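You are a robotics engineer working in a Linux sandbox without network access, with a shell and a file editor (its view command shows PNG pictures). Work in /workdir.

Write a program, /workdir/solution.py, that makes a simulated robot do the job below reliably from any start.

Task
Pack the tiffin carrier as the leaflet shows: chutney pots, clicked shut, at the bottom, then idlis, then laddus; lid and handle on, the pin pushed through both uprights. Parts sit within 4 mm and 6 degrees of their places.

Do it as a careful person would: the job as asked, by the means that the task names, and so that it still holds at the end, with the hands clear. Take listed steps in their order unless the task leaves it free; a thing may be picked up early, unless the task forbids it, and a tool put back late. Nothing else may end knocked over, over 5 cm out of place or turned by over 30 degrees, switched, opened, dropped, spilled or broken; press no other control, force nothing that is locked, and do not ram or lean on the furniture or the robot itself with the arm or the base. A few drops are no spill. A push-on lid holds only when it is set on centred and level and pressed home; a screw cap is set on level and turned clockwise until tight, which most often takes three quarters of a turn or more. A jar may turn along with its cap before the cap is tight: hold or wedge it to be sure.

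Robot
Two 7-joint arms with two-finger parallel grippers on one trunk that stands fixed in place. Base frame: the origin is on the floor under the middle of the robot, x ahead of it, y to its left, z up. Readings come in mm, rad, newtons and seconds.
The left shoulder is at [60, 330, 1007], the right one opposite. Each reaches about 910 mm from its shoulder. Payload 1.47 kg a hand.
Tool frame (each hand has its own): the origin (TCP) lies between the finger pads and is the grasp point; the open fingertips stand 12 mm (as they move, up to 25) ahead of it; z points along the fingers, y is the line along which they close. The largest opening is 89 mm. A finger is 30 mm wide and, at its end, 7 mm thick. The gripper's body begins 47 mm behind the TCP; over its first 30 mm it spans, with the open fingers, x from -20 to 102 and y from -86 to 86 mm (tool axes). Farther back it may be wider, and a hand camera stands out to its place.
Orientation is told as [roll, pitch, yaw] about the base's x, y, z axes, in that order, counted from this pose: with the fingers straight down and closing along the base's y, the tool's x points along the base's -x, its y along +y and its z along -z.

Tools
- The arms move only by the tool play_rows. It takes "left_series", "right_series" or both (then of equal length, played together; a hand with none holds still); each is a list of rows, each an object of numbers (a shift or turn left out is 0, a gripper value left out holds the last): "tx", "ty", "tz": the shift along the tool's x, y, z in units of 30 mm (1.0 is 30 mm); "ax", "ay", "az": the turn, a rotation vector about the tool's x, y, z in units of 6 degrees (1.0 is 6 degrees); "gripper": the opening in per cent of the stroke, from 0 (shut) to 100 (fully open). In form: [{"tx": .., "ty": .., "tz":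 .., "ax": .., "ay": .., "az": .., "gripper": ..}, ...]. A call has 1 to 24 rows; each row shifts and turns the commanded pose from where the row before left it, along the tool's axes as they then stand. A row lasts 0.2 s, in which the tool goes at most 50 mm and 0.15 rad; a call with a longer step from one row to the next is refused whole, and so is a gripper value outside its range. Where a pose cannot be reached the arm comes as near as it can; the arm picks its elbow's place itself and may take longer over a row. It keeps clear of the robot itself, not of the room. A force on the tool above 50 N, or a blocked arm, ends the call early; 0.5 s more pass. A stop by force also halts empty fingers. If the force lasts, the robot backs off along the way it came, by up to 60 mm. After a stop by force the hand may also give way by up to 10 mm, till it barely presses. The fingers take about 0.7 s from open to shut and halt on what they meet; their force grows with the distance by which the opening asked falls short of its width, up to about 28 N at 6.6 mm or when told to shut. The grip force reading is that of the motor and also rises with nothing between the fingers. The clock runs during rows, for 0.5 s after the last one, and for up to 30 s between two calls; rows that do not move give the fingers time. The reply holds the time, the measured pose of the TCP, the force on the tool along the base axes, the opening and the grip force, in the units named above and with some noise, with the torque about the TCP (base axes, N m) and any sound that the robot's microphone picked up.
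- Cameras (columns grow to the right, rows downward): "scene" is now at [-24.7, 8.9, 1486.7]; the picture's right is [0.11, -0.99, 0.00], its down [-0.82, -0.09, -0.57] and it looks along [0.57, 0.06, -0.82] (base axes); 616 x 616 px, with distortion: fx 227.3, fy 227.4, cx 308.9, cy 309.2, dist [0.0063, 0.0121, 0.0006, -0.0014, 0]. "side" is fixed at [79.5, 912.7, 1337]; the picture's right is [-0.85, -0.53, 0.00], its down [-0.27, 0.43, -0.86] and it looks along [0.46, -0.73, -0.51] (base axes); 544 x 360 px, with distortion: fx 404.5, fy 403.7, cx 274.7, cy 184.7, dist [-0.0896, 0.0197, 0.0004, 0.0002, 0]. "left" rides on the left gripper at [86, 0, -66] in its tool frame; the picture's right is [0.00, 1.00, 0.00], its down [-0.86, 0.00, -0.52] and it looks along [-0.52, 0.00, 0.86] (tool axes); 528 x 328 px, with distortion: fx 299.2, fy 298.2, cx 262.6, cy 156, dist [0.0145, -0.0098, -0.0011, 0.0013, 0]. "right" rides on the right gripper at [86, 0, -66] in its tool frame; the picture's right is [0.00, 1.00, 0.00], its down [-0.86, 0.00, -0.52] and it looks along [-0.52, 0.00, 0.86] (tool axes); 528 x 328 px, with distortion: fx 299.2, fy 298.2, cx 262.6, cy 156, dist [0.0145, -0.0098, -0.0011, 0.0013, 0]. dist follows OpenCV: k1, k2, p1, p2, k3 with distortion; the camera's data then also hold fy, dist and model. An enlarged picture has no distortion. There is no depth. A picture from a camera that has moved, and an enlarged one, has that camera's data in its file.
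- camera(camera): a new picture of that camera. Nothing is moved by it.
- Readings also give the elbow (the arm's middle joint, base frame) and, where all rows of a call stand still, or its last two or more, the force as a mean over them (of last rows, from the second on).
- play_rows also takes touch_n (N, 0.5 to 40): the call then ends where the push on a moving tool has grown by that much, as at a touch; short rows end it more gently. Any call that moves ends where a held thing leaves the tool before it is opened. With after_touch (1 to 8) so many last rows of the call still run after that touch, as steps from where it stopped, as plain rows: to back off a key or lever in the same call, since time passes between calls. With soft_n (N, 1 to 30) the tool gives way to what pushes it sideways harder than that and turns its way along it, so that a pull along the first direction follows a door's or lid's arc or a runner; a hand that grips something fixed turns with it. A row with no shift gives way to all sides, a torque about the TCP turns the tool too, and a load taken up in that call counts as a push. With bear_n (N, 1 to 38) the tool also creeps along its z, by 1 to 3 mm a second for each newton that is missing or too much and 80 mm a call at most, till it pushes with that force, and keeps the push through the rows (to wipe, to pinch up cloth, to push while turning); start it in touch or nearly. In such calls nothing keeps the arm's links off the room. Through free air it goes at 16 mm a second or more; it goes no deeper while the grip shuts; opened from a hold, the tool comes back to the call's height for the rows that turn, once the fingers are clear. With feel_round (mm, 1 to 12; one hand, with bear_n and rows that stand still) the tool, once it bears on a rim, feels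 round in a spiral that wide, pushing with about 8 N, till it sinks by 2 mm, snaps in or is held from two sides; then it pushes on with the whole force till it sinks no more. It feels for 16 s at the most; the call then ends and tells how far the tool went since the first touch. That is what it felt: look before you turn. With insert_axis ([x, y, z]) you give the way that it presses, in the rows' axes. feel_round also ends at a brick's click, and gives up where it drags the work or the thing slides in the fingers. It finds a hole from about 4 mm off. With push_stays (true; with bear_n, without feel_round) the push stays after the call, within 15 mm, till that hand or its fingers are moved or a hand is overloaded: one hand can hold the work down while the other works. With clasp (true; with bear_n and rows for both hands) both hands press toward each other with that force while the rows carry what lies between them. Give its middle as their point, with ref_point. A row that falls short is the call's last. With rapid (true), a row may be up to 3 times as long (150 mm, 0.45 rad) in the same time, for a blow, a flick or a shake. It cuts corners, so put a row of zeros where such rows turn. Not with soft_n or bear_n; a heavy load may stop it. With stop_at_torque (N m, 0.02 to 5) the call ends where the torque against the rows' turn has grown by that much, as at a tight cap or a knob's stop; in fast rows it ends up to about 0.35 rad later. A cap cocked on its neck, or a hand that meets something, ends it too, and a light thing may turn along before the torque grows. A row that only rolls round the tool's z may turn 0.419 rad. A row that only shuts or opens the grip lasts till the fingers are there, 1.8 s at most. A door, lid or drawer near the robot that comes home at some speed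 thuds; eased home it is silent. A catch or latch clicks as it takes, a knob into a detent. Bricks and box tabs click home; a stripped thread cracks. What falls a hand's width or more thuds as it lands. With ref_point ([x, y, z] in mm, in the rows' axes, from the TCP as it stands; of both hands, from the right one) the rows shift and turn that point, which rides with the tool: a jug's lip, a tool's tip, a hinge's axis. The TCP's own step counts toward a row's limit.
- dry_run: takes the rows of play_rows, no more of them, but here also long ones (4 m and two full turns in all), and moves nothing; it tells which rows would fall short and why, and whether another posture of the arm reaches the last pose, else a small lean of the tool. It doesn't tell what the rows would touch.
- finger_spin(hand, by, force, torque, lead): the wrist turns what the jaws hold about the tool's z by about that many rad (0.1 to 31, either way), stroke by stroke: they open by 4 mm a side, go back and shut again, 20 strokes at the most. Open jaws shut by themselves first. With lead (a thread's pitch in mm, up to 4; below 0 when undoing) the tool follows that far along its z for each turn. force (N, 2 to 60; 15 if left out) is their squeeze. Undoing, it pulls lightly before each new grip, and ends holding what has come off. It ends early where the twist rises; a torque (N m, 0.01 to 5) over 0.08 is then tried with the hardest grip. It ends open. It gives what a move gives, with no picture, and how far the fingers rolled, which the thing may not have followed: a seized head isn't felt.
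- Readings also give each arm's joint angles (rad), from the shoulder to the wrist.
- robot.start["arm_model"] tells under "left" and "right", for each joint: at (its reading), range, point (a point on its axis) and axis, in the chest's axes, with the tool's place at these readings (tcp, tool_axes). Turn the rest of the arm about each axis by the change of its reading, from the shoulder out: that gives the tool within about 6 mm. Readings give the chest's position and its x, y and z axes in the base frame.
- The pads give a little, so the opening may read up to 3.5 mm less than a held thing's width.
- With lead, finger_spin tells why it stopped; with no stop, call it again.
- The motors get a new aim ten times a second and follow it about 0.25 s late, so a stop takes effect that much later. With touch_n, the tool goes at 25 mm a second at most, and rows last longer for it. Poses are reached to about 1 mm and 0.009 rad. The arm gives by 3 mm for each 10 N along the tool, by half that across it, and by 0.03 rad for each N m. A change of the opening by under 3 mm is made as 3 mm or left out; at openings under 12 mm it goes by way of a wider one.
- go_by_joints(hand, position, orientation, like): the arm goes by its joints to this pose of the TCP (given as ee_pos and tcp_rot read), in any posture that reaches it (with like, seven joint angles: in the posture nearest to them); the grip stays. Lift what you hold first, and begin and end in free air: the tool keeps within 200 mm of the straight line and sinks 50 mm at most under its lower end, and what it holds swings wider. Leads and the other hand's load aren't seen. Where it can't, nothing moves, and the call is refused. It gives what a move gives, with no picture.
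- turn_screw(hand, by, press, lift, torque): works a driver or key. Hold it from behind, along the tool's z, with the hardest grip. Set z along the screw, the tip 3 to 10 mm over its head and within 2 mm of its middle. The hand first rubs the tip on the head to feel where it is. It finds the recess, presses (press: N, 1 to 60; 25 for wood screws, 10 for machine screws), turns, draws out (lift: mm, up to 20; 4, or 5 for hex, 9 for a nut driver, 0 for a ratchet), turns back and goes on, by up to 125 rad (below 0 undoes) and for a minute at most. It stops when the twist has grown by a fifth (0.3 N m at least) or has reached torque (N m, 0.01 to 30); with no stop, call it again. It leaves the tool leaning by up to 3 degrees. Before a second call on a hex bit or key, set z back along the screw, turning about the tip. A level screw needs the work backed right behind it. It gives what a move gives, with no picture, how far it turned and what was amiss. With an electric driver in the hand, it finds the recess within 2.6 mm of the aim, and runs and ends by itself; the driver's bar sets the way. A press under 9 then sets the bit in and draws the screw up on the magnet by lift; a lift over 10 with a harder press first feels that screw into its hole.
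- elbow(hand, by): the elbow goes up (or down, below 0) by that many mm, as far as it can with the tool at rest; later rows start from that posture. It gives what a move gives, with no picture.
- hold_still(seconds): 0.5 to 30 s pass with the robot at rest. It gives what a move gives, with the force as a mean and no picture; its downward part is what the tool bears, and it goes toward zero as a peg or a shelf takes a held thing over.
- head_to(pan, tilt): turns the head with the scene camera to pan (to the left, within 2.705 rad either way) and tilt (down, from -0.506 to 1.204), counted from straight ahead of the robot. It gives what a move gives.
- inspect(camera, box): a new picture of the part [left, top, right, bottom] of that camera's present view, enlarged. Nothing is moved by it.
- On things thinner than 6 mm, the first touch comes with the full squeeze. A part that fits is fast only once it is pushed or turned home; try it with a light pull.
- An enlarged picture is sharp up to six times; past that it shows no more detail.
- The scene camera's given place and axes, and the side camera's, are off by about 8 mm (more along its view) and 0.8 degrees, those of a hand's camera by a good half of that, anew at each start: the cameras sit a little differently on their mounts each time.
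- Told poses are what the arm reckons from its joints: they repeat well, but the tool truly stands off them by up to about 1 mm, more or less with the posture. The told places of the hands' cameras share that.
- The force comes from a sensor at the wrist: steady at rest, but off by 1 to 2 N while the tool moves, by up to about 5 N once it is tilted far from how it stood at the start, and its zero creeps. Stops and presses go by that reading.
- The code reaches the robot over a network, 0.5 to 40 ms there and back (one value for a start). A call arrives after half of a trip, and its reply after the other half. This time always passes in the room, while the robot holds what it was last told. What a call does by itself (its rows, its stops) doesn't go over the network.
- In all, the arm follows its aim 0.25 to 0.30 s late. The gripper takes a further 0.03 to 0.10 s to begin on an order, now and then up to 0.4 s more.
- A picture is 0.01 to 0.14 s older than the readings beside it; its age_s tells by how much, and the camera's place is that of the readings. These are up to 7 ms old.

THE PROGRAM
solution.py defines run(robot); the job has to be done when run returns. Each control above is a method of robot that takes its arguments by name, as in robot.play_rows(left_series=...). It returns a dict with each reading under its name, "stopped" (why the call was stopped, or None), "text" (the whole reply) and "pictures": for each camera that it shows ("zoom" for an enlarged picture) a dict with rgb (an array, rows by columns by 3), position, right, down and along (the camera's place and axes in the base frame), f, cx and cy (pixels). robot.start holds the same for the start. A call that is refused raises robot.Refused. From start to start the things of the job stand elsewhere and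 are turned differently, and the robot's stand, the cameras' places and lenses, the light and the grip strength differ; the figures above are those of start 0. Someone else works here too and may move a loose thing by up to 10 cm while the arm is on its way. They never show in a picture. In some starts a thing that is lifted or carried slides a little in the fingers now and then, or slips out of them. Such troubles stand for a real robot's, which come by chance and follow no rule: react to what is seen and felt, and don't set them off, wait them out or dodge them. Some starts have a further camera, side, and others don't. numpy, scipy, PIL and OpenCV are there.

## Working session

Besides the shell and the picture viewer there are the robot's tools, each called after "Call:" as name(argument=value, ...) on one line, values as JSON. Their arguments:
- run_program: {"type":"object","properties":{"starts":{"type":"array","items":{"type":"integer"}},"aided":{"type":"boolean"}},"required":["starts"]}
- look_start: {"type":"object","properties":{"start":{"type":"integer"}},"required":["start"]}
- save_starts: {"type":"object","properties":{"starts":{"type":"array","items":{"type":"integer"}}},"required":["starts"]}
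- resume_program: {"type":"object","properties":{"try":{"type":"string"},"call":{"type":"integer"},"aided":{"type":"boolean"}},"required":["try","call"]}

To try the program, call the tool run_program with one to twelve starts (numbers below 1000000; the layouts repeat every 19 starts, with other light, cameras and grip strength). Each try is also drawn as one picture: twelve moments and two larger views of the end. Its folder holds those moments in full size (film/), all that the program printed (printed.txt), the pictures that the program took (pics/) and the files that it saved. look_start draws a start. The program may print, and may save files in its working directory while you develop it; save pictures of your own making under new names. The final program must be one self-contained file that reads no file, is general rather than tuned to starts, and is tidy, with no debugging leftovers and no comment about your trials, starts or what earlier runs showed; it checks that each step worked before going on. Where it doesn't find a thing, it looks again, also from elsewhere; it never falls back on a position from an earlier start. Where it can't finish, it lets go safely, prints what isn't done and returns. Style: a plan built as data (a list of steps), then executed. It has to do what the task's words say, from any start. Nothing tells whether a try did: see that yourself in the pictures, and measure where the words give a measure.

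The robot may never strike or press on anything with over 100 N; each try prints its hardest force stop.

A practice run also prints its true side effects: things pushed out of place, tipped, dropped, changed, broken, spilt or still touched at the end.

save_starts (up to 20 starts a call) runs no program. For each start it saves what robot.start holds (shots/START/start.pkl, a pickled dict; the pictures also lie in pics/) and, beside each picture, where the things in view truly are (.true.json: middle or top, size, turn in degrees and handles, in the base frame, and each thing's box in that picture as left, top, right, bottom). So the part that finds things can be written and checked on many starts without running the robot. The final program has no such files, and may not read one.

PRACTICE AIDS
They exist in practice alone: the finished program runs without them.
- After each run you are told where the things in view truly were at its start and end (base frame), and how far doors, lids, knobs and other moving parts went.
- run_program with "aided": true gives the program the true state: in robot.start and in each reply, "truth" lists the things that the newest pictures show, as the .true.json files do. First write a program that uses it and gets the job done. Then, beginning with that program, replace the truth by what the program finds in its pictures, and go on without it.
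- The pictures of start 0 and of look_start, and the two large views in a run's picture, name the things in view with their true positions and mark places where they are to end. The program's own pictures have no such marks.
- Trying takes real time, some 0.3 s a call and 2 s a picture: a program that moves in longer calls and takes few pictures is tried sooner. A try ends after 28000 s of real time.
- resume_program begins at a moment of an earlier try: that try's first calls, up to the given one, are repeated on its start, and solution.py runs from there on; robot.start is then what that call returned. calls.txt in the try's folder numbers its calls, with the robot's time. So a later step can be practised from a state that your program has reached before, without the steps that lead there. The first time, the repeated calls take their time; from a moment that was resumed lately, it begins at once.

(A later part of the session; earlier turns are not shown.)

```bash
cd /workdir; ls; ls runs | tail -15; wc -l src/*.py; cat src/g_job.py
```

```text
dev
pics
runs
shots
solution.py
src
start0
050_start85
051_start71
051_start74
052_start100
052_start86
052_start87
052_start88
052_start89
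052_start90
052_start91
052_start93
052_start94
052_start97
052_start98
052_start99
   397 src/a_base.py
   269 src/b_shapes.py
   339 src/c_sight.py
   174 src/d_scan.py
   256 src/e_world.py
   204 src/f_plan.py
   671 src/g_job.py
  2310 total
# ---------------------------------------------------------------- the job

ATTEMPTS = 8
CROSS = np.array([[0, 0, 0], [1, 0, 0], [-1, 0, 0], [0, 1, 0], [0, -1, 0]])
NUDGES = {"cap": 1.2 * CROSS, "tin": 1.6 * CROSS, "lid": 1.6 * CROSS, "handle": 1.4 * CROSS}    # tries round the aim
PIN_STANDOFF = 12.0                            # of its tip from the first upright, while it is lined up
PIN_PITCHES = (0.0, 0.0, -0.9, 0.9)            # tries with its tip a little higher and lower
CARRIER_TOP = block([-85, -60, 130], [180, 60, 190], 60)


@dataclass
class Load:
    """A thing in a hand."""
    arm: Arm
    thing: Thing
    inside: Pose                               # the thing in the tool frame
    droop: float = 0.0                         # how much lower it may hang by now

    @property
    def points(self):
        return self.inside(np.vstack(SOLIDS[self.thing.kind])[::5]) + [0, 0, self.droop]


class Job:
    """The robot at its table. The public methods are the actions of the plan."""

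    def __init__(self, robot):
        readings = dict(robot.start)
        self.arms = [Arm(robot, readings, side) for side in ("left", "right")]
        self.eyes, self.world, self.load = Eyes(robot), None, None
        self.tries = collections.Counter()     # how often each step has been begun
        self.poses = collections.defaultdict(list)                  # the tool poses at which each step has been tried
        self.placed = {}                       # for each step, the thing that was let go at its place
        self.done = set()
        self.lost_at = None                    # where a thing last slipped from the fingers

    # ---- moving about

    def _load_of(self, arm):
        return self.load.points if self.load and self.load.arm is arm else None

    def _fly(self, arm, goal, opening=None):
        """Goes up, across over everything, and down to a pose."""
        world = self.world
        here, there = (arm.within_reach(max(pose, cruising(world, pose, self._load_of(arm)), key=lambda p: p.p[2]))
                       for pose in (arm.aim, goal))
        arm.drive(arm.reachable_route(here))
        arm.roam(off_wall(world, arm, here), off_wall(world, arm, there), opening=opening)
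        arm.roam(there, goal)

    def _park(self, arm):
        home = np.array([380.0, np.sign(arm.shoulder[1]) * 340.0, 1200.0])
        if np.linalg.norm(arm.pose.p - home) < 30.0:
            return
        if self.world is None and abs(arm.aim.p[1]) > 450.0:
            arm.swing_up(home[2] + 60.0)       # the hand may hang over the wall beside the table, or behind it
        goal = tool_pose(home, 120.0 if arm.twist(arm.pose) < 0 else 240.0)
        if self.world:
            self._fly(arm, goal)
        else:
            arm.roam(goal)

    def _travel(self, arm, goal, opening=None):
        """Goes to a pose, with the other arm out of the way."""
        for other in self.arms:
            if other is not arm:
                self._park(other)
        if apart(arm.aim.p, goal.p) < 12.0 and arm.aim.angle_to(goal) < 8.0:
            arm.go(goal, opening=opening)
        else:
            self._fly(arm, goal, opening)

    def _hover(self, arm, tool, higher=0.0, opening=None):
        """Goes to the height of passage over a tool pose."""
        self._travel(arm, arm.within_reach(cruising(self.world, tool, self._load_of(arm)).raised(higher)), opening)

    def clear_hands(self, _step=None):
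        for arm in self.arms[::-1]:
            self._park(arm)

    # ---- looking

    def look_at_table(self, step):
        """Calibrates the cameras and finds the things."""
        self.world = None
        self.eyes.mounting.clear()
        self.clear_hands()
        tiles = [self.eyes.by_head(strip) for strip in TABLE_STRIPS]
        self.eyes.learn_tint("scene", tiles)
        front, right = table_top(tiles, TABLE_HEIGHT)[:, :2].min(0)
        self.arms[1].ledge = np.array([right, TABLE_HEIGHT + WALL_HEIGHT])
        middle = np.array([np.clip(front + 170.0, 430.0, 530.0) + 25.0 * ((self.tries[step] - 1) % 3), 60.0, TABLE_HEIGHT])
        views, heights = [], []
        for arm in self.arms:
            seen, height = self.eyes.calibrate(arm, middle + [0, np.sign(arm.shoulder[1]) * 235.0, 0])
            views, heights = views + seen[::2], heights + [height]
            self._park(arm)
        middle[2] = np.mean(heights)
        self.eyes.mounting["scene"] = calibrate_head(tiles, views, middle)
        self.world = World(table_top(tiles, middle[2]))
        self.world.take_in(tiles)
        self._look_around(*SIGNS)
        if not self.world.packed("frame"):
            raise Trouble("the frame was not found")

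    def _look_around(self, *kinds):
        """Looks for missing things with the hand cameras, all over the table."""
        world = self.world
        front, right = world.top[:, :2].min(0)
        for x, y in ((330, 120), (330, 450), (130, 450), (130, 120), (130, -100), (130, right + 220), (330, right + 220), (330, -100)):
            if any(world.missing[kind] for kind in kinds):
                for arm, pose in vantages(world, [self.arms[int(y < 0)]], [front + x, y, world.z], 380.0, leans=(20, 0))[:1]:
                    self._travel(arm, pose, STROKE)
                    world.take_in([self.eyes.by_hand(arm)])

    def _survey(self):
        """Finds the carrier and all loose things anew, from the head."""
        self.clear_hands()
        world, tiles = self.world, [self.eyes.by_head(strip) for strip in TABLE_STRIPS]
        frame, world.things = world.frame, world.loose("leaflet") + world.packed()
        if not world.measure_carrier(tiles, 9.0):
            if world.packed("tin"):
                world.measure_carrier(tiles, 110.0, 45.0)
            else:
                world.things.remove(frame)     # the bare frame is told from the lid and the tins by the scan
        world.take_in(tiles)
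        if not world.packed():
            world.things.append(frame)
        self._face_frame()

    def _face_frame(self):
        """The frame looks the same from both ends; its x is taken to point to the side of the pin's knob."""
        frame = self.world.frame
        if not self.world.packed("pot") and abs(wrap(frame.pose.yaw - CARRIER_YAW)) > 90.0:
            frame.pose = frame.pose * standing([0, 0, 0], 180.0)

    def _picture(self, arm, clouds, margin):
        """A hand camera's picture of these solids, with the hand's load left out."""
        view = self.eyes.by_hand(arm, surround(clouds, margin))
        if self._load_of(arm) is not None:
            view.hide([(view.tool * self.load.inside)(cloud) for cloud in SOLIDS[self.load.thing.kind]], 1.5)
        return view

    def _look_at_carrier(self, arm, reach=7.0, turn=4.0):
        """Measures the carrier from where the hand is. Returns the picture."""
        world = self.world
        clouds = [world.tier.pose(circle(TIN_OUTER, TIN_HEIGHT if world.tier.kind == "tin" else 4.0, 1.0))]
        if arm.pose.p[2] > world.skyline:
            clouds.append(world.frame.pose(block([-64, -8, 170], [64, 8, 180])))
        view = self._picture(arm, clouds, reach)
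        if not world.measure_carrier([view], reach, turn):
            raise Trouble("the carrier is not where it was")
        return view

    def _overlook(self, step):
        """Measures the carrier from above, from another side at each try of the step. Returns the picture."""
        choice = vantages(self.world, self.arms, self.world.frame.pose.p + 120.0 * UP, 260.0)
        arm, pose = choice[2 * (self.tries[step] - 1) % max(len(choice), 1)]
        self._travel(arm, pose, STROKE)
        return self._look_at_carrier(arm)

    def _find(self, arm, thing, reach=8.0, turn=6.0):
        """Measures a thing from where the hand is. Returns whether it was there."""
        return self.world.find(self._picture(arm, thing.solids, reach + 6.0), thing, reach, turn)

    def _measure_load(self):
        """Checks that the load is still held, and looks how a hard one sits in the fingers. Returns whether it slid."""
        load = self.load
        kind, grip = load.thing.kind, GRIPS[load.thing.kind]
        if not self._holding():
            raise Trouble(f"the {kind} slipped from the fingers")
        if kind in FOOD:
            return False
        view = self.eyes.by_hand(load.arm, surround([load.arm.pose(load.points)], 6.0))
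        pivot = standing(view.tool([0, 0, tip_ahead(grip.width) - grip.tips]), tool_angles(view.tool)[0])
        pose, sureness = in_fingers(view, kind, view.tool * load.inside, pivot)
        if sureness < 0.22:
            raise Trouble(f"the {kind} is not in the fingers as it should be")
        before, load.inside = load.inside, view.tool.inverse() * pose
        return load.inside.p[2] - before.p[2] > 2.0 or load.inside.angle_to(before) > 3.0

    # ---- taking and giving

    def _close(self, arm, kind):
        """Shuts the fingers on a thing: fully on a hard one, and on food till they just hold it."""
        width = GRIPS[kind].width
        if kind not in FOOD:
            arm.grip(0.0, wait=1)
            if abs(arm.width - width) > (2.0 if kind == "frame" else 3.5):
                raise Trouble(f"the fingers did not close on the {kind}")
            return
        asked = width - 2.0
        for _ in range(8):
            arm.grip(asked, wait=3)
            squeeze = self._steady_squeeze(arm)
            if squeeze > (0.6 if arm.width - asked > 0.8 else 1.05):       # jaws that fall short by a millimetre press hard
                return
            asked -= np.clip(1.0 - squeeze / 1.6, 0.35, 1.0)
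            arm.grip(asked + 9.0)              # the fingers make no step as small as that
        raise Trouble(f"the fingers did not find the {kind}")

    @staticmethod
    def _steady_squeeze(arm):
        """The grip force, once two readings agree."""
        readings = []
        while len(readings) < 2 or (abs(readings[-1] - readings[-2]) > 0.6 and len(readings) < 5):
            arm.rest()
            readings.append(arm.squeeze)
        return np.mean(readings[-2:])

    def _holding(self):
        arm, kind = self.load.arm, self.load.thing.kind
        if kind in FOOD:
            return arm.squeeze > 0.6 or self._steady_squeeze(arm) > 0.3
        return arm.squeeze > 0.5 and arm.width > GRIPS[kind].width - 4.0

    def _grasp(self, move, look=True):
        arm, thing = move.arm, move.thing
        self._travel(arm, (thing.pose * move.grasp).raised(LIFT), move.opening)
        if look and not self._find(arm, thing):
            raise Trouble(f"the {thing.kind} is not where it was")
        goal = thing.pose * move.grasp
        if arm.feel(goal, via=[goal.raised(LIFT - 8.0)]) > 2.5:
            raise Trouble(f"the fingers met something on their way to the {thing.kind}")
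        self._close(arm, thing.kind)
        inside = arm.pose.inverse() * thing.pose
        inside.p[1] = move.grasp.inverse().p[1]                  # the fingers have centred it
        self.load, thing.packed = Load(arm, thing, inside), thing.packed and thing.kind in SMALL

    def _pick(self, move):
        self._grasp(move)
        move.arm.go(move.arm.aim.raised(LIFT), speed=120.0)
        if not self._holding():
            raise Trouble(f"the {move.thing.kind} slipped from the fingers")

    def _let_go(self, height):
        """Lets go of the load, which rests at that height, and lifts the hand off."""
        load, self.load = self.load, None
        pose, load.thing.packed = load.arm.pose * load.inside, load.thing in self.placed.values()
        self.world.note(load.thing, standing([*pose.p[:2], height], pose.yaw))
        load.arm.grip(load.arm.width + GRIPS[load.thing.kind].release, wait=1)
        load.arm.go(load.arm.within_reach(load.arm.aim.raised(LIFT)), speed=120.0)

    def _set_down(self, place):
        """Sets the load down at a place where it can stand."""
        arm, soft = self.load.arm, self.load.thing.kind in FOOD
        goal = place * self.load.inside.inverse()
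        self._travel(arm, goal.raised(LIFT))
        arm.feel(goal, 2.5 if soft else 4.0, beyond=0.0 if soft else 3.0)
        self._let_go(place.p[2])

    def empty_hands(self):
        """Lifts the hands out of where they are, and puts back what they hold."""
        for arm in self.arms:
            arm.aim = arm.pose
            if self.world and self.world.packed() and arm.aim.p[2] < self.world.skyline + 20.0:
                if self._load_of(arm) is None and arm.squeeze > 0.5:
                    arm.grip(arm.width + 6.0, wait=1)
                arm.follow(arm.route(arm.within_reach(arm.aim.raised(30.0)), speed=80.0))
        if self.load and self._holding():
            self.load.droop = 10.0 if self.load.thing.kind in SMALL else 45.0
            self._set_down(self.load.thing.pose)
        elif self.load:
            self.lost_at = self.load.arm.pose(self.load.inside.p)
        self.load = None

    def recover(self):
        """Gets ready for another try."""
        self.empty_hands()
        if self.world and self.world.packed():
            self._survey()

    # ---- standing the carrier

    def _carry(self, goal):
        """Carries the frame, with what is in it, to a place on the table."""
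        world = self.world
        if apart(goal.p, world.frame.pose.p) > 1.0 or abs(wrap(goal.yaw - world.frame.pose.yaw, 180)) > 8.0:
            for looked in (False, True):
                plan = plan_carry(world, self.arms, goal)
                if plan is None:
                    raise Trouble("no hand can carry the frame")
                arm, hold, way = plan
                self._hover(arm, way[0] * hold, 0.0 if looked else 30.0, GRIPS["frame"].room)
                self._look_at_carrier(arm)
            start = world.frame.pose * hold
            if arm.feel(start, via=[start.raised(36.0)]) > 2.5:
                raise Trouble("the fingers met something on their way to the upright")
            self._close(arm, "frame")
            try:
                arm.drive(arm.route(start.raised(6.0), speed=20.0) + [(pose * hold).raised(6.0) for pose in way[1:]])
            finally:
                arm.feel(arm.aim.raised(start.p[2] - arm.aim.p[2] - 1.0), beyond=6.0)
                arm.grip(GRIPS["frame"].room, wait=1)
                moved = arm.pose * hold.inverse()
                world.move_carrier(world.frame, standing([*moved.p[:2], world.z], moved.yaw))
            self._hover(arm, arm.aim, 30.0)
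            self._look_at_carrier(arm, 9.0, 8.0)
        self._face_frame()

    def stand_carrier(self, _step):
< truncated lines 333-388 >
...er it is down."""
        arm, seat, via = move.arm, self._aim(step, move), []
        if step.kind in SMALL:
            inward, clear = self.world.inward(step.kind, self.world.seat(step)), SOLIDS[step.kind][0][:, 2].max() + 3.0
            arm.settle(seat.raised(LIFT - 5.0).shifted(inward))
            via = [seat.raised(clear + 4.0).shifted(inward), seat.raised(clear)]
        if step.kind in FOOD:                  # it may hang a little lower in the light grip
            return arm.feel(seat.raised(0.5), 2.5, via=via) < 6.5
        for nudge in NUDGES.get(step.kind, CROSS[:1]):
            goal = seat.shifted(turned(tool_angles(seat)[0]) @ nudge)
            if not via:
                arm.settle(goal.raised(arm.aim.p[2] - goal.p[2]))
            short, via = arm.feel(goal, beyond=6.0, via=via), []
            down = short < (3.0 if step.kind in SMALL else 2.1)
            if down or (step.kind in SMALL and short > 9.0):
                return down
            arm.go(arm.aim.raised(6.0), speed=60.0)
        return False

    def _release(self, step):
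        """Lets go of the load at the step's place."""
        self.placed[step] = self.load.thing
        self._let_go(self.world.seat(step).p[2])

    def _click_on(self, step):
        """Presses the held cap home on its pot. If it does not click in the grip, the shut fingers press on its top."""
        arm, cap = self.load.arm, self.load.thing
        arm.press(20.0)
        self._release(step)
        if arm.snapped:
            return
        yaw, lean, _ = tool_angles(arm.aim)
        tool = tool_pose(cap.pose([0, 0, CAP_HEIGHT]), yaw, lean) * Pose([np.clip(2.0 * lean, -10, 10), 0, -tip_ahead(0.0)])
        self._travel(arm, tool.raised(LIFT), 0.0)
        if -5.0 < arm.feel(tool, beyond=6.0) < 3.5:
            arm.press(28.0)
        arm.go(arm.aim.raised(LIFT), speed=120.0)

    def _forget(self, step):
        """Notes that a step's thing is not in the carrier after all."""
        thing = self.placed.pop(step)
        self.world.things = [other for other in self.world.things if other is not thing]

    def _bring(self, step):
        """Takes a thing to the step's place; a cap is clicked shut there."""
        world, move = self.world, self._choose(step, self.arms)
        arm = move.arm
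        if step.kind not in SMALL:
            self._hover(arm, world.seat(step) * move.spin * move.grasp, 25.0, 60.0)
            self._look_at_carrier(arm)
        self._pick(move)
        arm.snapped = False
        for _ in range(2):
            self._hover(arm, self._aim(step, move))
            self._sight(step, move)
            if step.kind in SMALL:
                self._travel(arm, self._aim(step, move).raised(LIFT))
                self._sight(step, move)
            if self._lower(step, move):
                break
        else:
            raise Trouble(f"the {step.kind} does not go down into its place")
        if step.kind == "cap" and not (pot := world.pot_at(world.seat(step))).shut:
            try:
                self._click_on(step)
            finally:
                pot.shut = arm.snapped
        else:
            self._release(step)

    def _near_seat(self, step):
        """Whether a step's thing is near enough to its place; later tries may use up more of the 4 mm."""
        pose, seat = self.placed[step].pose, self.world.seat(step)
        askew = 0.0 if step.kind in ROUND else abs(wrap(pose.yaw - seat.yaw, 180))
        return apart(pose.p, seat.p) < min(2.75 + 0.25 * self.tries[step], 3.9) and askew < 5.0

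    def _in_place(self, step):
        """Looks whether the step's thing sits in its place. Its neighbours' steps are undone where they do not."""
        world, thing, view = self.world, self.placed[step], self._overlook(step)
        for other, neighbour in self.placed.items():
            if other is not step and neighbour in world.contents and world.find(view, neighbour, needed=0.45):
                if not self._near_seat(other):
                    self.done.discard(other)
        if thing is world.tier:
            if step.kind == "tin":
                world.measure_lugs(view)
        elif not (world.find(view, thing) or step.kind in SMALL and world.find(view, thing, reach=None)):
            if step.kind in SMALL or not thing.packed:
                self._forget(step)
            return False
        thing.checked = self._near_seat(step) and (step.kind != "cap" or world.pot_at(world.seat(step)).shut)
        return thing.checked

    def pack(self, step):
        """Sees to it that a thing sits in its place in the carrier."""
        world = self.world
        if step.kind in SMALL and step not in self.placed and self.tries[step] > 1 and world.missing[step.kind]:
            self.placed[step] = Thing(step.kind, world.seat(step), packed=True)        # it may have fallen into the tin
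            world.things.append(self.placed[step])
        if step in self.placed and self._in_place(step):
            return
        if step.kind in SMALL or step not in self.placed or self.tries[step] > 2:      # a large part first gets another look
            self._bring(step)
            if self._in_place(step):
                return
        raise Trouble(f"the {step.kind} is not seen to sit in its place")

    # ---- the pin

    def _watch(self, from_above):
        """A picture of the carrier's top, from the left hand or else from the head; the carrier is measured in it."""
        world, (watcher, holder) = self.world, self.arms
        hand = [holder.pose(block(*corners, 8.0)) for corners in hand_boxes(round(holder.width))]
        frame, top = world.frame.pose, world.frame.pose(CARRIER_TOP)
        if from_above:
            target = frame([40, 0, HOLE_HEIGHT])
            choice = [pose for _, pose in vantages(world, [watcher], target, 300.0, range(60, 241, 20), (30, 15))
                      if clearance(pose, hand_boxes(STROKE), np.vstack(hand)) > 15.0]
            if not choice:
                raise Trouble("the left hand finds no place to watch the pin from")
            self._fly(watcher, min(choice, key=lambda pose: apart(pose(LENS.p), target) // 40.0), STROKE)
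            view = self.eyes.by_hand(watcher, top)
        self._park(watcher)
        view = (view if from_above else self.eyes.by_head(top)).without(hand)
        if not world.measure_carrier([view], 8.0):
            raise Trouble("the carrier is not where it was")
        return view

    def _measure_pin(self):
        """Checks from the side that the pin has not tipped in the fingers, and measures from above how it lies in them."""
        load, view = self.load, self._watch(from_above=False)
        if not self._holding():
            raise Trouble("the pin slipped from the fingers")
        tool, pin = load.arm.pose, load.arm.pose * load.inside
        pins = [Pose(tool.p, pin.R @ turned(pitch=pitch) @ pin.R.T) * pin.shifted(-tool.p) for pitch in np.arange(-12, 12.1, 0.75)]
        level, tipped = (fit([view], shaft_outline, pose, (0, 0, 3, 0, 1, 0))
                         for pose in (pin, search(view, shaft_outline, pins, square(6.0, 1.5, [UP]))))
        if tipped[0].angle_to(pin) > 3.0 and tipped[1] > level[1] + 0.15:
            load.inside = tool.inverse() * tipped[0]
            raise Trouble("the pin has tipped in the fingers")
        view = self._watch(from_above=True)
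        pin = search(view, shaft_outline, spun(pin, 3.0, 0.5), square(3.0, 0.75, [pin.R[:, 1]]), 0.75)
        pin, support, _ = fit([view], pin_outline, pin, (0.3, 2, 0, 0, 0, 2), 1.5)
        if support < 0.25:
            raise Trouble("the pin is not seen clearly")
        load.inside = tool.inverse() * pin

    def _examine(self, pin):
        """Measures a pin that may have left its rest, from beside it and from above."""
        def steepness(choice):
            _, y, z = (pin.pose.inverse() * choice[1])(LENS.p)
            return np.degrees(np.arctan2(z, abs(y)))

        views = []
        for slope in (45.0, 90.0):
            choice = vantages(self.world, self.arms, pin.pose([60, 0, 0]), 420.0, leans=(-15, 0, 15))
            arm, pose = min(choice, key=lambda entry: abs(steepness(entry) - slope) // 8.0)
            self._travel(arm, pose, STROKE)
            views.append(self._picture(arm, pin.solids, 20.0))
        pin.pose = lying_pin(*views, pin.pose)

    @staticmethod
    def _thread(arm, start, goal, depths, free):
        """Slides the pin gently by these depths, giving way where a hole presses on it. Returns whether it arrived."""
        length, along = np.linalg.norm(goal.p - start.p), unit(goal.p - start.p)
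        way, stops = [start.toward(goal, depth / length) for depth in [*depths[depths < length], length]], [-np.inf] * 2
        for _ in range(8):
            if not arm.follow([pose for pose in way if (pose.p - arm.pose.p) @ along > 0.5], touch_n=2.5):
                return True
            force = arm.rest() - free
            aside = force - (force @ along) * along
            stops.append(arm.pose.p @ along)
            if -force @ along > 2.0 + 0.5 * np.linalg.norm(aside) or stops[-1] < stops[-3] + 2.0:
                break
            way = [pose.shifted(0.5 * aside) for pose in way]
            arm.go(arm.aim.shifted(0.5 * aside), speed=30.0)
        return False

    def _push_through(self, arm, start, goal):
        """Pushes the pin to its goal, or draws it back if it meets something. Returns whether it is in the uprights."""
        free, depths = arm.rest(), np.arange(0, 2 * PIN_TIP, 1.5)
        near_hole = np.abs(depths[:, None] - PIN_STANDOFF - [0.0, 2 * UPRIGHT]).min(1) < 7.0
        with contextlib.suppress(*FAULTS):
            if self._thread(arm, start, goal, depths[near_hole | (depths % 4.5 == 0)], free):
                self._watch(from_above=False)
                return True
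        back = unit(start.p - goal.p)
        return not self._thread(arm, arm.aim, arm.aim.shifted(back * (0.1 + (start.p - arm.aim.p) @ back)), depths[::3], free)

    def _insert(self, step):
        """Takes the pin with the right hand and pushes it through, under the eye of the left."""
        def tool(offset):
            return self.world.seat(step) * offset * self.load.inside.inverse()

        arm, drawn = self.arms[1], Pose([step.spot.p[0] - PIN_TIP - UPRIGHT - PIN_STANDOFF, 0, 0])
        if self.tries[step] > 1:
            self._examine(self._candidates(step)[0])
        self._pick(self._choose(step, [arm]))
        self._hover(arm, tool(drawn), 25.0)
        self._watch(from_above=False)
        self._travel(arm, tool(drawn))
        for pitch in PIN_PITCHES:
            self._measure_pin()
            start = tool(drawn * Pose([0, 0, 0], turned(pitch=pitch)))
            lined_up = np.linalg.norm(start.p - arm.pose.p) < 5.0 and start.angle_to(arm.pose) < 3.0
            arm.settle(start)
            if lined_up and self._push_through(arm, start, tool(Pose([0, 0, 0]))):
                return self._release(step)
        raise Trouble("the pin does not go through the uprights")

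    def _slide_pin(self, step):
        """Takes the pin that is in the uprights by its knob again, and slides it to its place."""
        arm, seat = self.arms[1], self.world.seat(step)
        move = self._choose(step, [arm])
        way = seat.R[:, 0] * ((seat.p - move.thing.pose.p) @ seat.R[:, 0])
        self._grasp(move, look=False)
        try:
            arm.feel(arm.aim.shifted(way), 3.0)
        finally:
            self._release(step)

    def _pin_in_place(self, step):
        """Looks how deep the pin sits in the uprights. If it is not seen there, it is taken to have fallen out."""
        self._park(self.arms[1])
        view = self._watch(from_above=True).without(solids_of(self.world.packed("handle"))[1:2])
        seat, pin = self.world.seat(step), self.placed[step]
        pose = seat * Pose(seat.inverse()(pin.pose.p) * [1, 0, 0])
        pose = search(view, pin_outline, [pose], square(20.0, 1.5, [seat.R[:, 0]]))
        pin.pose, support, _ = fit([view], pin_outline, pose, (5, 1, 0, 0, 0, 0.5))
        if support < 0.3:
            self._forget(step)
            raise Trouble("the pin is not seen in the uprights")
        return self._near_seat(step)

    def lock(self, step):
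        """Sees to it that the pin is through both uprights."""
        if step not in self.placed:
            self._insert(step)
        if self._pin_in_place(step):
            return
        self._slide_pin(step)
        if not self._pin_in_place(step):
            raise Trouble("the pin is not seen to sit in its place")


# ---------------------------------------------------------------- the plan

@dataclass(frozen=True, eq=False)
class Step:
    name: str
    action: object
    kind: str = None
    spot: Pose = None                          # the thing's place in the frame


def tin(level):
    return Step(f"put tin {level + 1} in the frame", Job.pack, "tin", Pose([0, 0, FRAME_FLOOR + level * TIN_PITCH]))


def three(verb, kind, level, radius, over_floor=0.0):
    height = FRAME_FLOOR + level * TIN_PITCH + TIN_FLOOR + over_floor
    return [Step(f"{verb} {kind} {number}", Job.pack, kind, standing(radius * heading(azimuth) + height * UP, azimuth))
            for number, azimuth in enumerate((90, 210, 330), 1)]


PLAN = [
    Step("look at the table", Job.look_at_table),
    Step("stand the frame within reach", Job.stand_carrier),
    tin(0),
    *three("pack", "pot", 0, 29.6),
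    *three("click on", "cap", 0, 29.6, POT_HEIGHT - 5.0),
    Step("stand the carrier within reach of the tray", Job.stand_carrier),
    tin(1),
    *three("pack", "idli", 1, 29.3),
    tin(2),
    *three("pack", "laddu", 2, 24.0),
    Step("put the lid on", Job.pack, "lid", Pose([0, 0, 135.0])),
    Step("put the handle on", Job.pack, "handle", Pose([0, 0, 154.0])),
    Step("push the pin through", Job.lock, "pin", standing([82.2, 0, HOLE_HEIGHT], 180.0)),
    Step("clear the hands", Job.clear_hands),
]


def attempt(job, step, after_trouble):
    """Tries a step once. Returns whether it is done."""
    job.tries[step] += 1
    try:
        if after_trouble:
            job.recover()
        step.action(job, step)
    except FAULTS as fault:
        print(f"{step.name}: {fault}")
        return False
    job.done.add(step)
    return True


def carry_out(job, plan):
    """Works on the first step that is not done, till none is left or one has failed too often. Returns those left."""
    well = True
    while (left := [step for step in plan if step not in job.done]) and job.tries[left[0]] < ATTEMPTS:
        well = attempt(job, left[0], after_trouble=not well)
    return left


def run(robot):
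    job = Job(robot)
    left = carry_out(job, PLAN)
    if not left:
        print("The carrier is packed.")
        return
    for action in (job.empty_hands, job.clear_hands):
        with contextlib.suppress(*FAULTS):
            action()
    print("Not done:", "; ".join(step.name for step in left))
```

```bash
cd /workdir; cat src/d_scan.py
```

```text
# ---------------------------------------------------------------- finding things

@dataclass(eq=False)
class Thing:
    kind: str
    pose: Pose
    packed: bool = False                       # it is part of the carrier
    checked: bool = False                      # it has been seen to sit in its place there
    shut: bool = False                         # a pot whose cap has clicked

    @property
    def solids(self):
        return [self.pose(cloud) for cloud in SOLIDS[self.kind]]

    @property
    def footprint(self):
        return cv2.convexHull(np.vstack(self.solids)[:, :2].astype(np.float32))

    def gap_to(self, place):
        """How far a place lies outside of the thing, seen from above."""
        return -cv2.pointPolygonTest(self.footprint, (float(place[0]), float(place[1])), True)


@dataclass(frozen=True)
class Sign:
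    """The patch of colour that gives a kind of thing away."""
    colour: str
    half_size: tuple                           # a radius, or half a length and half a width
    height: float
    count: int = 1                             # how many such things there are
    yaws: tuple = (0,)                         # how the patch may be turned
    doubt: tuple = (8.0, 0.0)                  # how far off (mm, degrees) the patch may tell the pose
    origin: tuple = (0, 0, 0)                  # the thing's origin, from the table under the patch
    sure: float = 0.5                          # the share of its outline that has to lie on edges


SIGNS = {
    "leaflet": Sign("pale", (16, LEAFLET[1]), 0, yaws=tuple(range(-30, 31, 3)), doubt=(10, 4), origin=(-16, 0, 0), sure=0.4),
    "tray": Sign("tray", TRAY[:2], TRAY[2], yaws=tuple(range(0, 180, 6)), doubt=(8, 4), sure=0.2),
    "tin": Sign("pale", (56,), TIN_HEIGHT, 3, doubt=(12, 90)),
    "lid": Sign("pale", (58,), 6, doubt=(12, 0), sure=0.55),
    "frame": Sign("pale", (60,), FRAME_FLOOR, doubt=(12, 90), sure=0.55),
    "cap": Sign("cap", (25,), 5, 3),
    "laddu": Sign("laddu", (19,), 21, 3, origin=(0, 0, TRAY_FLOOR)),
    "pot": Sign("pot", (20,), POT_HEIGHT, 3, doubt=(5, 0), sure=0.25),
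    "idli": Sign("pale", (24,), 16, 3, origin=(0, 0, TRAY_FLOOR), sure=0.65),
    "handle": Sign("black", (30, 10), BAR_HEIGHT, yaws=tuple(range(0, 180, 10)), doubt=(21, 12), sure=0.45),
    "pin": Sign("black", (9,), 16, doubt=(9, 180), origin=(0, 0, 16), sure=0.5),
}


def colour_chart(views, chart, colour, z):
    """Where that colour lies at height z, and where any of the views sees."""
    seen = np.array([view.from_above(chart, z, view.clear) for view in views])
    found = np.array([view.from_above(chart, z, view.coloured(colour)) for view in views])
    return found.sum(0) / (seen.sum(0) + 1e-3) * seen.max(0), seen.max(0)


def table_top(views, z):
    """The corners of the table's top, as far as the views show it."""
    chart = Chart([100, -900], [1000, 900], 4.0)
    green = (colour_chart(views, chart, "table", z)[0] > 0.5).astype(np.uint8)
    patches = cv2.findContours(cv2.morphologyEx(green, cv2.MORPH_OPEN, disc_kernel(2)),
                               cv2.RETR_EXTERNAL, cv2.CHAIN_APPROX_NONE)[0]
    if not patches:
        raise Trouble("the table is not in sight")
    hull = cv2.convexHull(max(patches, key=cv2.contourArea))
    return chart.place(hull[:, 0], z)


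def patches(views, sign, top, most):
    """Poses over the table at which a patch of the sign's colour and shape shows, the best first."""
    chart, z = Chart(top.min(0) - 40, top.max(0) + 40, 2.0 if min(sign.half_size) < 15 else 3.0), top[0, 2]
    found, seen = colour_chart(views, chart, sign.colour, z + sign.height)
    ticks = chart.scale * np.arange(-(n := int(np.linalg.norm(sign.half_size) / chart.scale) + 5), n + 1)
    cells, scores = np.dstack(np.meshgrid(ticks, ticks)), []
    for yaw in sign.yaws:
        flat = np.abs(cells @ turned(yaw)[:2, :2])
        outside = (np.linalg.norm(flat, axis=-1, keepdims=True) if len(sign.half_size) == 1 else flat) - sign.half_size
        inner, outer = (cv2.filter2D(found, -1, kernel) / np.maximum(cv2.filter2D(seen, -1, kernel), 0.6 * kernel.sum())
                        for kernel in (np.float32(outside.max(-1) < 0), np.float32(np.abs(outside.max(-1) - 7) < 5)))
        scores.append(inner - 0.7 * outer)
    over_table = cv2.fillConvexPoly(np.zeros(chart.shape, np.uint8), np.int32((top[:, :2] - chart.low) / chart.scale), 1)
    away_from_ends = cv2.erode(over_table, np.ones((1 + 2 * int(sign.height / chart.scale), 1)))
    best, poses = np.max(scores, 0) * away_from_ends, []
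    while len(poses) < most and best.max() > 0.2:
        row, column = np.unravel_index(best.argmax(), best.shape)
        yaw = sign.yaws[np.argmax([score[row, column] for score in scores])]
        poses.append(standing(chart.place([column, row], z), yaw) * Pose(sign.origin))
        cv2.circle(best, (int(column), int(row)), int(1.3 * max(sign.half_size) / chart.scale), 0, -1)
    return poses


def best_view(views, points):
    return max(views, key=lambda view: view.shows(points).mean() / view.grain(points.mean(0)) ** 0.2)


def colour_share(views, kind, pose):
    """How much of the thing's telling patch has its colour, as far as it is in view."""
    sign = SIGNS[kind]
    spots = pose(0.6 * square(1.0, 0.25) * [sign.half_size[0], sign.half_size[-1], 0] + sign.height * UP - sign.origin)
    coloured = sum(sample(view.coloured(sign.colour), view.pixels(spots)).sum() for view in views)
    return (coloured + 1) / (sum(view.shows(spots).sum() for view in views) + 1)


def centre(views, outline, pose, reach):
    """Fits a round outline that lies within reach of that pose, at its height; in doubt it has not moved."""
    view, step = best_view(views, pose(outline(1e4 * UP)[:, :3])), float(np.clip(reach / 5, 1.5, 3.0))
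    shifts = square(reach, step)
    found = search(view, outline, [pose], shifts[np.linalg.norm(shifts, axis=1) < reach + 4.0], step)
    found = search(view, outline, [found], square(step, step / 3), step / 3)
    near, far = (fit(views, outline, start, UNTURNED, step / 1.5) for start in (pose, found))
    return near if near[1] > far[1] - 0.045 and near[2] > 0.5 * far[2] else far


def locate(views, kind, pose, reach, turn):
    """Measures a thing that lies within reach (mm) and turn (degrees) of that pose; also returns how sure that is."""
    outline, view = OUTLINES[kind], best_view(views, pose(np.vstack(SOLIDS[kind])[::10]))
    step = float(np.clip(reach / 5, 1.5, 3.0))
    if kind in ROUND:
        pose, support, share = centre(views, outline, pose, reach)
    elif kind in TWO_PARTS:
        pose, support, _ = centre(views, TWO_PARTS[kind][0], pose, reach)
        if support < 0.4:
            return pose, 0.0
        pose, support, share = fit(views, outline, search(view, TWO_PARTS[kind][1], spun(pose, turn)), ON_TABLE, 1.5)
    else:
        pose, support, share = fit(views, outline, search(view, outline, spun(pose, turn), square(reach, step), step), ON_TABLE)
    return pose, support * min(1.0, 4 * share * len(views), 4 * colour_share(views, kind, pose))


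def in_fingers(view, kind, pose, pivot):
    """Measures a held thing, which may have slid or have turned about the pivot's y; also returns how sure that is."""
    outline, freedom = OUTLINES[kind], np.array([3, 1, 3, 1, 8, 1]) * (1, 1, 1, kind == "tin", 1, kind not in ROUND)
    pitches = [pivot * Pose([0, 0, 0], turned(pitch=pitch)) * pivot.inverse() * pose for pitch in range(-24, 25, 4)]
    far = search(view, outline, pitches, square(9.0, 1.5, [pivot.R[:, 0], UP]))
    unmoved, near, far = (fit([view], outline, start, free, 1.5, 0.4, pivot) for start, free in (
        (pose, freedom * (1, 1, 0, 1, kind not in SMALL, 1)), (pose, freedom), (far, freedom)))
    moved = far if far[1] > near[1] + 0.05 else near
    slight = (moved[0] * pose.inverse())(pivot.p)[2] > pivot.p[2] - 2.0 and moved[0].angle_to(pose) < 3.0
    found, support, _ = unmoved if slight or moved[1] < unmoved[1] + (0.06 if kind in SMALL else 0.15) else moved
    return found, support * min(1.0, 4 * colour_share([view], kind, found))


def lying_pin(beside, above, pose):
    """Measures the pin from two sides; it may lie lower or higher than that pose, and tipped."""
    pose = search(above, shaft_outline, spun(pose, 6.0, 0.5), square(15.0, 0.75, [pose.R[:, 1]]), 0.75)
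    pitches = [pose * Pose([0, 0, 0], turned(pitch=pitch)) for pitch in np.arange(-15, 15.1, 0.5)]
    pose = search(beside, shaft_outline, pitches, square(15.0, 0.75, [unit(above.camera.p - pose([75, 0, 0]))]), 0.75)
    pose = search(above, pin_outline, [pose], square(15.0, 0.75, [pose.R[:, 0]]), 0.75)
    pose, support, _ = fit([beside, above], pin_outline, pose, (3, 3, 3, 0, 3, 2), 1.5)
    if support < 0.4:
        raise Trouble("the pin is not seen clearly")
    return pose


def scan(views, top, wanted, known=()):
    """The things that the views show over top, besides the known ones; wanted tells how many of each kind."""
    def vacant(pose):
        return all(other.gap_to(pose.p) > 0 for other in [*known, *things]
                   if other.kind != "tray" and (other.kind != "tin" or kind not in SMALL))

    things = []
    for kind, count in wanted.items():
        sign = SIGNS[kind]
        guesses = patches(views, sign, top, count + (5 if sign.colour in ("pale", "black") else 1)) if count else []
        found = [locate(views, kind, guess, *sign.doubt) for guess in guesses if vacant(guess)]
        for pose, sureness in sorted(found, key=lambda candidate: -candidate[1]):
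            if sureness > sign.sure and count and vacant(pose):
                things.append(Thing(kind, pose))
                count -= 1
                for view in views if kind == "leaflet" else ():
                    view.hide(things[-1].solids, 3.0)
    return things
```

```bash
cd /workdir; sed -n 330,392p src/g_job.py; cat /tmp/h2.py; cat dev/sub.py
```

```text
                self._pick(fetch)
                self._set_down(place * fetch.spin)
                if move := plan_move(world, arms, things[0], seat):
                    return move
        if not world.packed("lid"):
            self.stand_carrier(step)
        raise Trouble(f"no hand can bring the {step.kind} to its place")

    def _aim(self, step, move):
        """The tool's pose that puts the load in its place."""
        seat = self.world.seat(step)
        if step.kind == "cap" and not (pot := self.world.pot_at(seat)).shut:
            seat = Pose([*self.world.room_for_cap(pot), seat.p[2]], seat.R)
        return seat * move.spin * self.load.inside.inverse()

    def _sight(self, step, move):
        """Measures the load and its place from where the hand is."""
        arm, world = move.arm, self.world
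        if self._measure_load() and step.kind in (*SMALL, "handle") and self.tries[step] < 4:
            raise Trouble(f"the {step.kind} slid in the fingers")
        self._look_at_carrier(arm)
        if step.kind == "cap" and arm.pose.p[2] < world.skyline and not (pot := world.pot_at(world.seat(step))).shut:
            self._find(arm, pot, 3.0, 0.0)
        if clearance(self._aim(step, move), hand_boxes(round(arm.width)), np.vstack(world.frame.solids)) < -1.0:
            raise Trouble(f"the {step.kind} has turned in the fingers too far for the hand to pass the uprights")

    def _lower(self, step, move):
        """Lowers the load into its place, trying a little aside where it rests too high. Returns whether it is down."""
        arm, seat, via = move.arm, self._aim(step, move), []
        if step.kind in SMALL:
            inward, clear = self.world.inward(step.kind, self.world.seat(step)), SOLIDS[step.kind][0][:, 2].max() + 3.0
            arm.settle(seat.raised(LIFT - 5.0).shifted(inward))
            via = [seat.raised(clear + 4.0).shifted(inward), seat.raised(clear)]
        if step.kind in FOOD:                  # it may hang a little lower in the light grip
            return arm.feel(seat.raised(0.5), 2.5, via=via) < 6.5
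        for nudge in NUDGES.get(step.kind, CROSS[:1]):
            goal = seat.shifted(turned(tool_angles(seat)[0]) @ nudge)
            if not via:
                arm.settle(goal.raised(arm.aim.p[2] - goal.p[2]))
            short, via = arm.feel(goal, beyond=6.0, via=via), []
            down = short < (3.0 if step.kind in SMALL else 2.1)
            if down or (step.kind in SMALL and short > 9.0):
                return down
            arm.go(arm.aim.raised(6.0), speed=60.0)
        return False

    def _release(self, step):
        """Lets go of the load at the step's place."""
        self.placed[step] = self.load.thing
        self._let_go(self.world.seat(step).p[2])

    def _click_on(self, step):
        """Presses the held cap home on its pot. If it does not click in the grip, the shut fingers press on its top."""
        arm, cap = self.load.arm, self.load.thing
        arm.press(20.0)
        self._release(step)
        if arm.snapped:
            return
        yaw, lean, _ = tool_angles(arm.aim)
        tool = tool_pose(cap.pose([0, 0, CAP_HEIGHT]), yaw, lean) * Pose([np.clip(2.0 * lean, -10, 10), 0, -tip_ahead(0.0)])
        self._travel(arm, tool.raised(LIFT), 0.0)
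        if -5.0 < arm.feel(tool, beyond=6.0) < 3.5:
            arm.press(28.0)
__name__='x'; exec(open('/tmp/h1.py').read())
def inf(view, kind, pose, pivot, roll):
    outline, freedom = OUTLINES[kind], np.array([3, 1, 3, roll, 8, 1.0])
    pitches = [pivot * Pose([0, 0, 0], turned(pitch=pitch,roll=r)) * pivot.inverse() * pose for pitch in range(-24, 25, 4) for r in ((-4,0,4) if roll else (0,))]
    far = search(view, outline, pitches, square(9.0, 1.5, [pivot.R[:, 0], UP]))
    r=[fit([view], outline, start, free, 1.5, 0.4, pivot) for start, free in ((pose, freedom * (1, 1, 0, 1, 1, 1)), (pose, freedom), (far, freedom))]
    return r
for run in sorted(glob.glob('/workdir/runs/05*')):
    for n,l in held(run,'handle'):
        if 'tilt 0' in l and int(run[-1])%3: continue
        try: v,pose,pivot,out,d=case(run,n)
        except Exception as e: continue
        T=d['truth']; T=T['things'] if isinstance(T,dict) else T; t=[t for t in T if 'handle' in t['name']]
        print(run[-11:],n,(np.array(t[0]['centre'])-pose([0,0,29.5]),t[0]['tilt']) if t else '')
        for roll in (0,4):
            print('    ',' | '.join(f"{pivot.R.T@((p*pose.inverse())(pivot.p)-pivot.p)} {np.degrees(pivot.R.T@Rotation.from_matrix(p.R@pose.R.T).as_rotvec())} {su:.2f}" for p,su,_ in inf(v,'handle',pose,pivot,roll)))
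def sub(f,a,b):
    f='/workdir/'+(f if '/' in f else 'src/'+f); s=open(f).read(); assert s.count(a)==1,(f,s.count(a),a); open(f,'w').write(s.replace(a,b))
```

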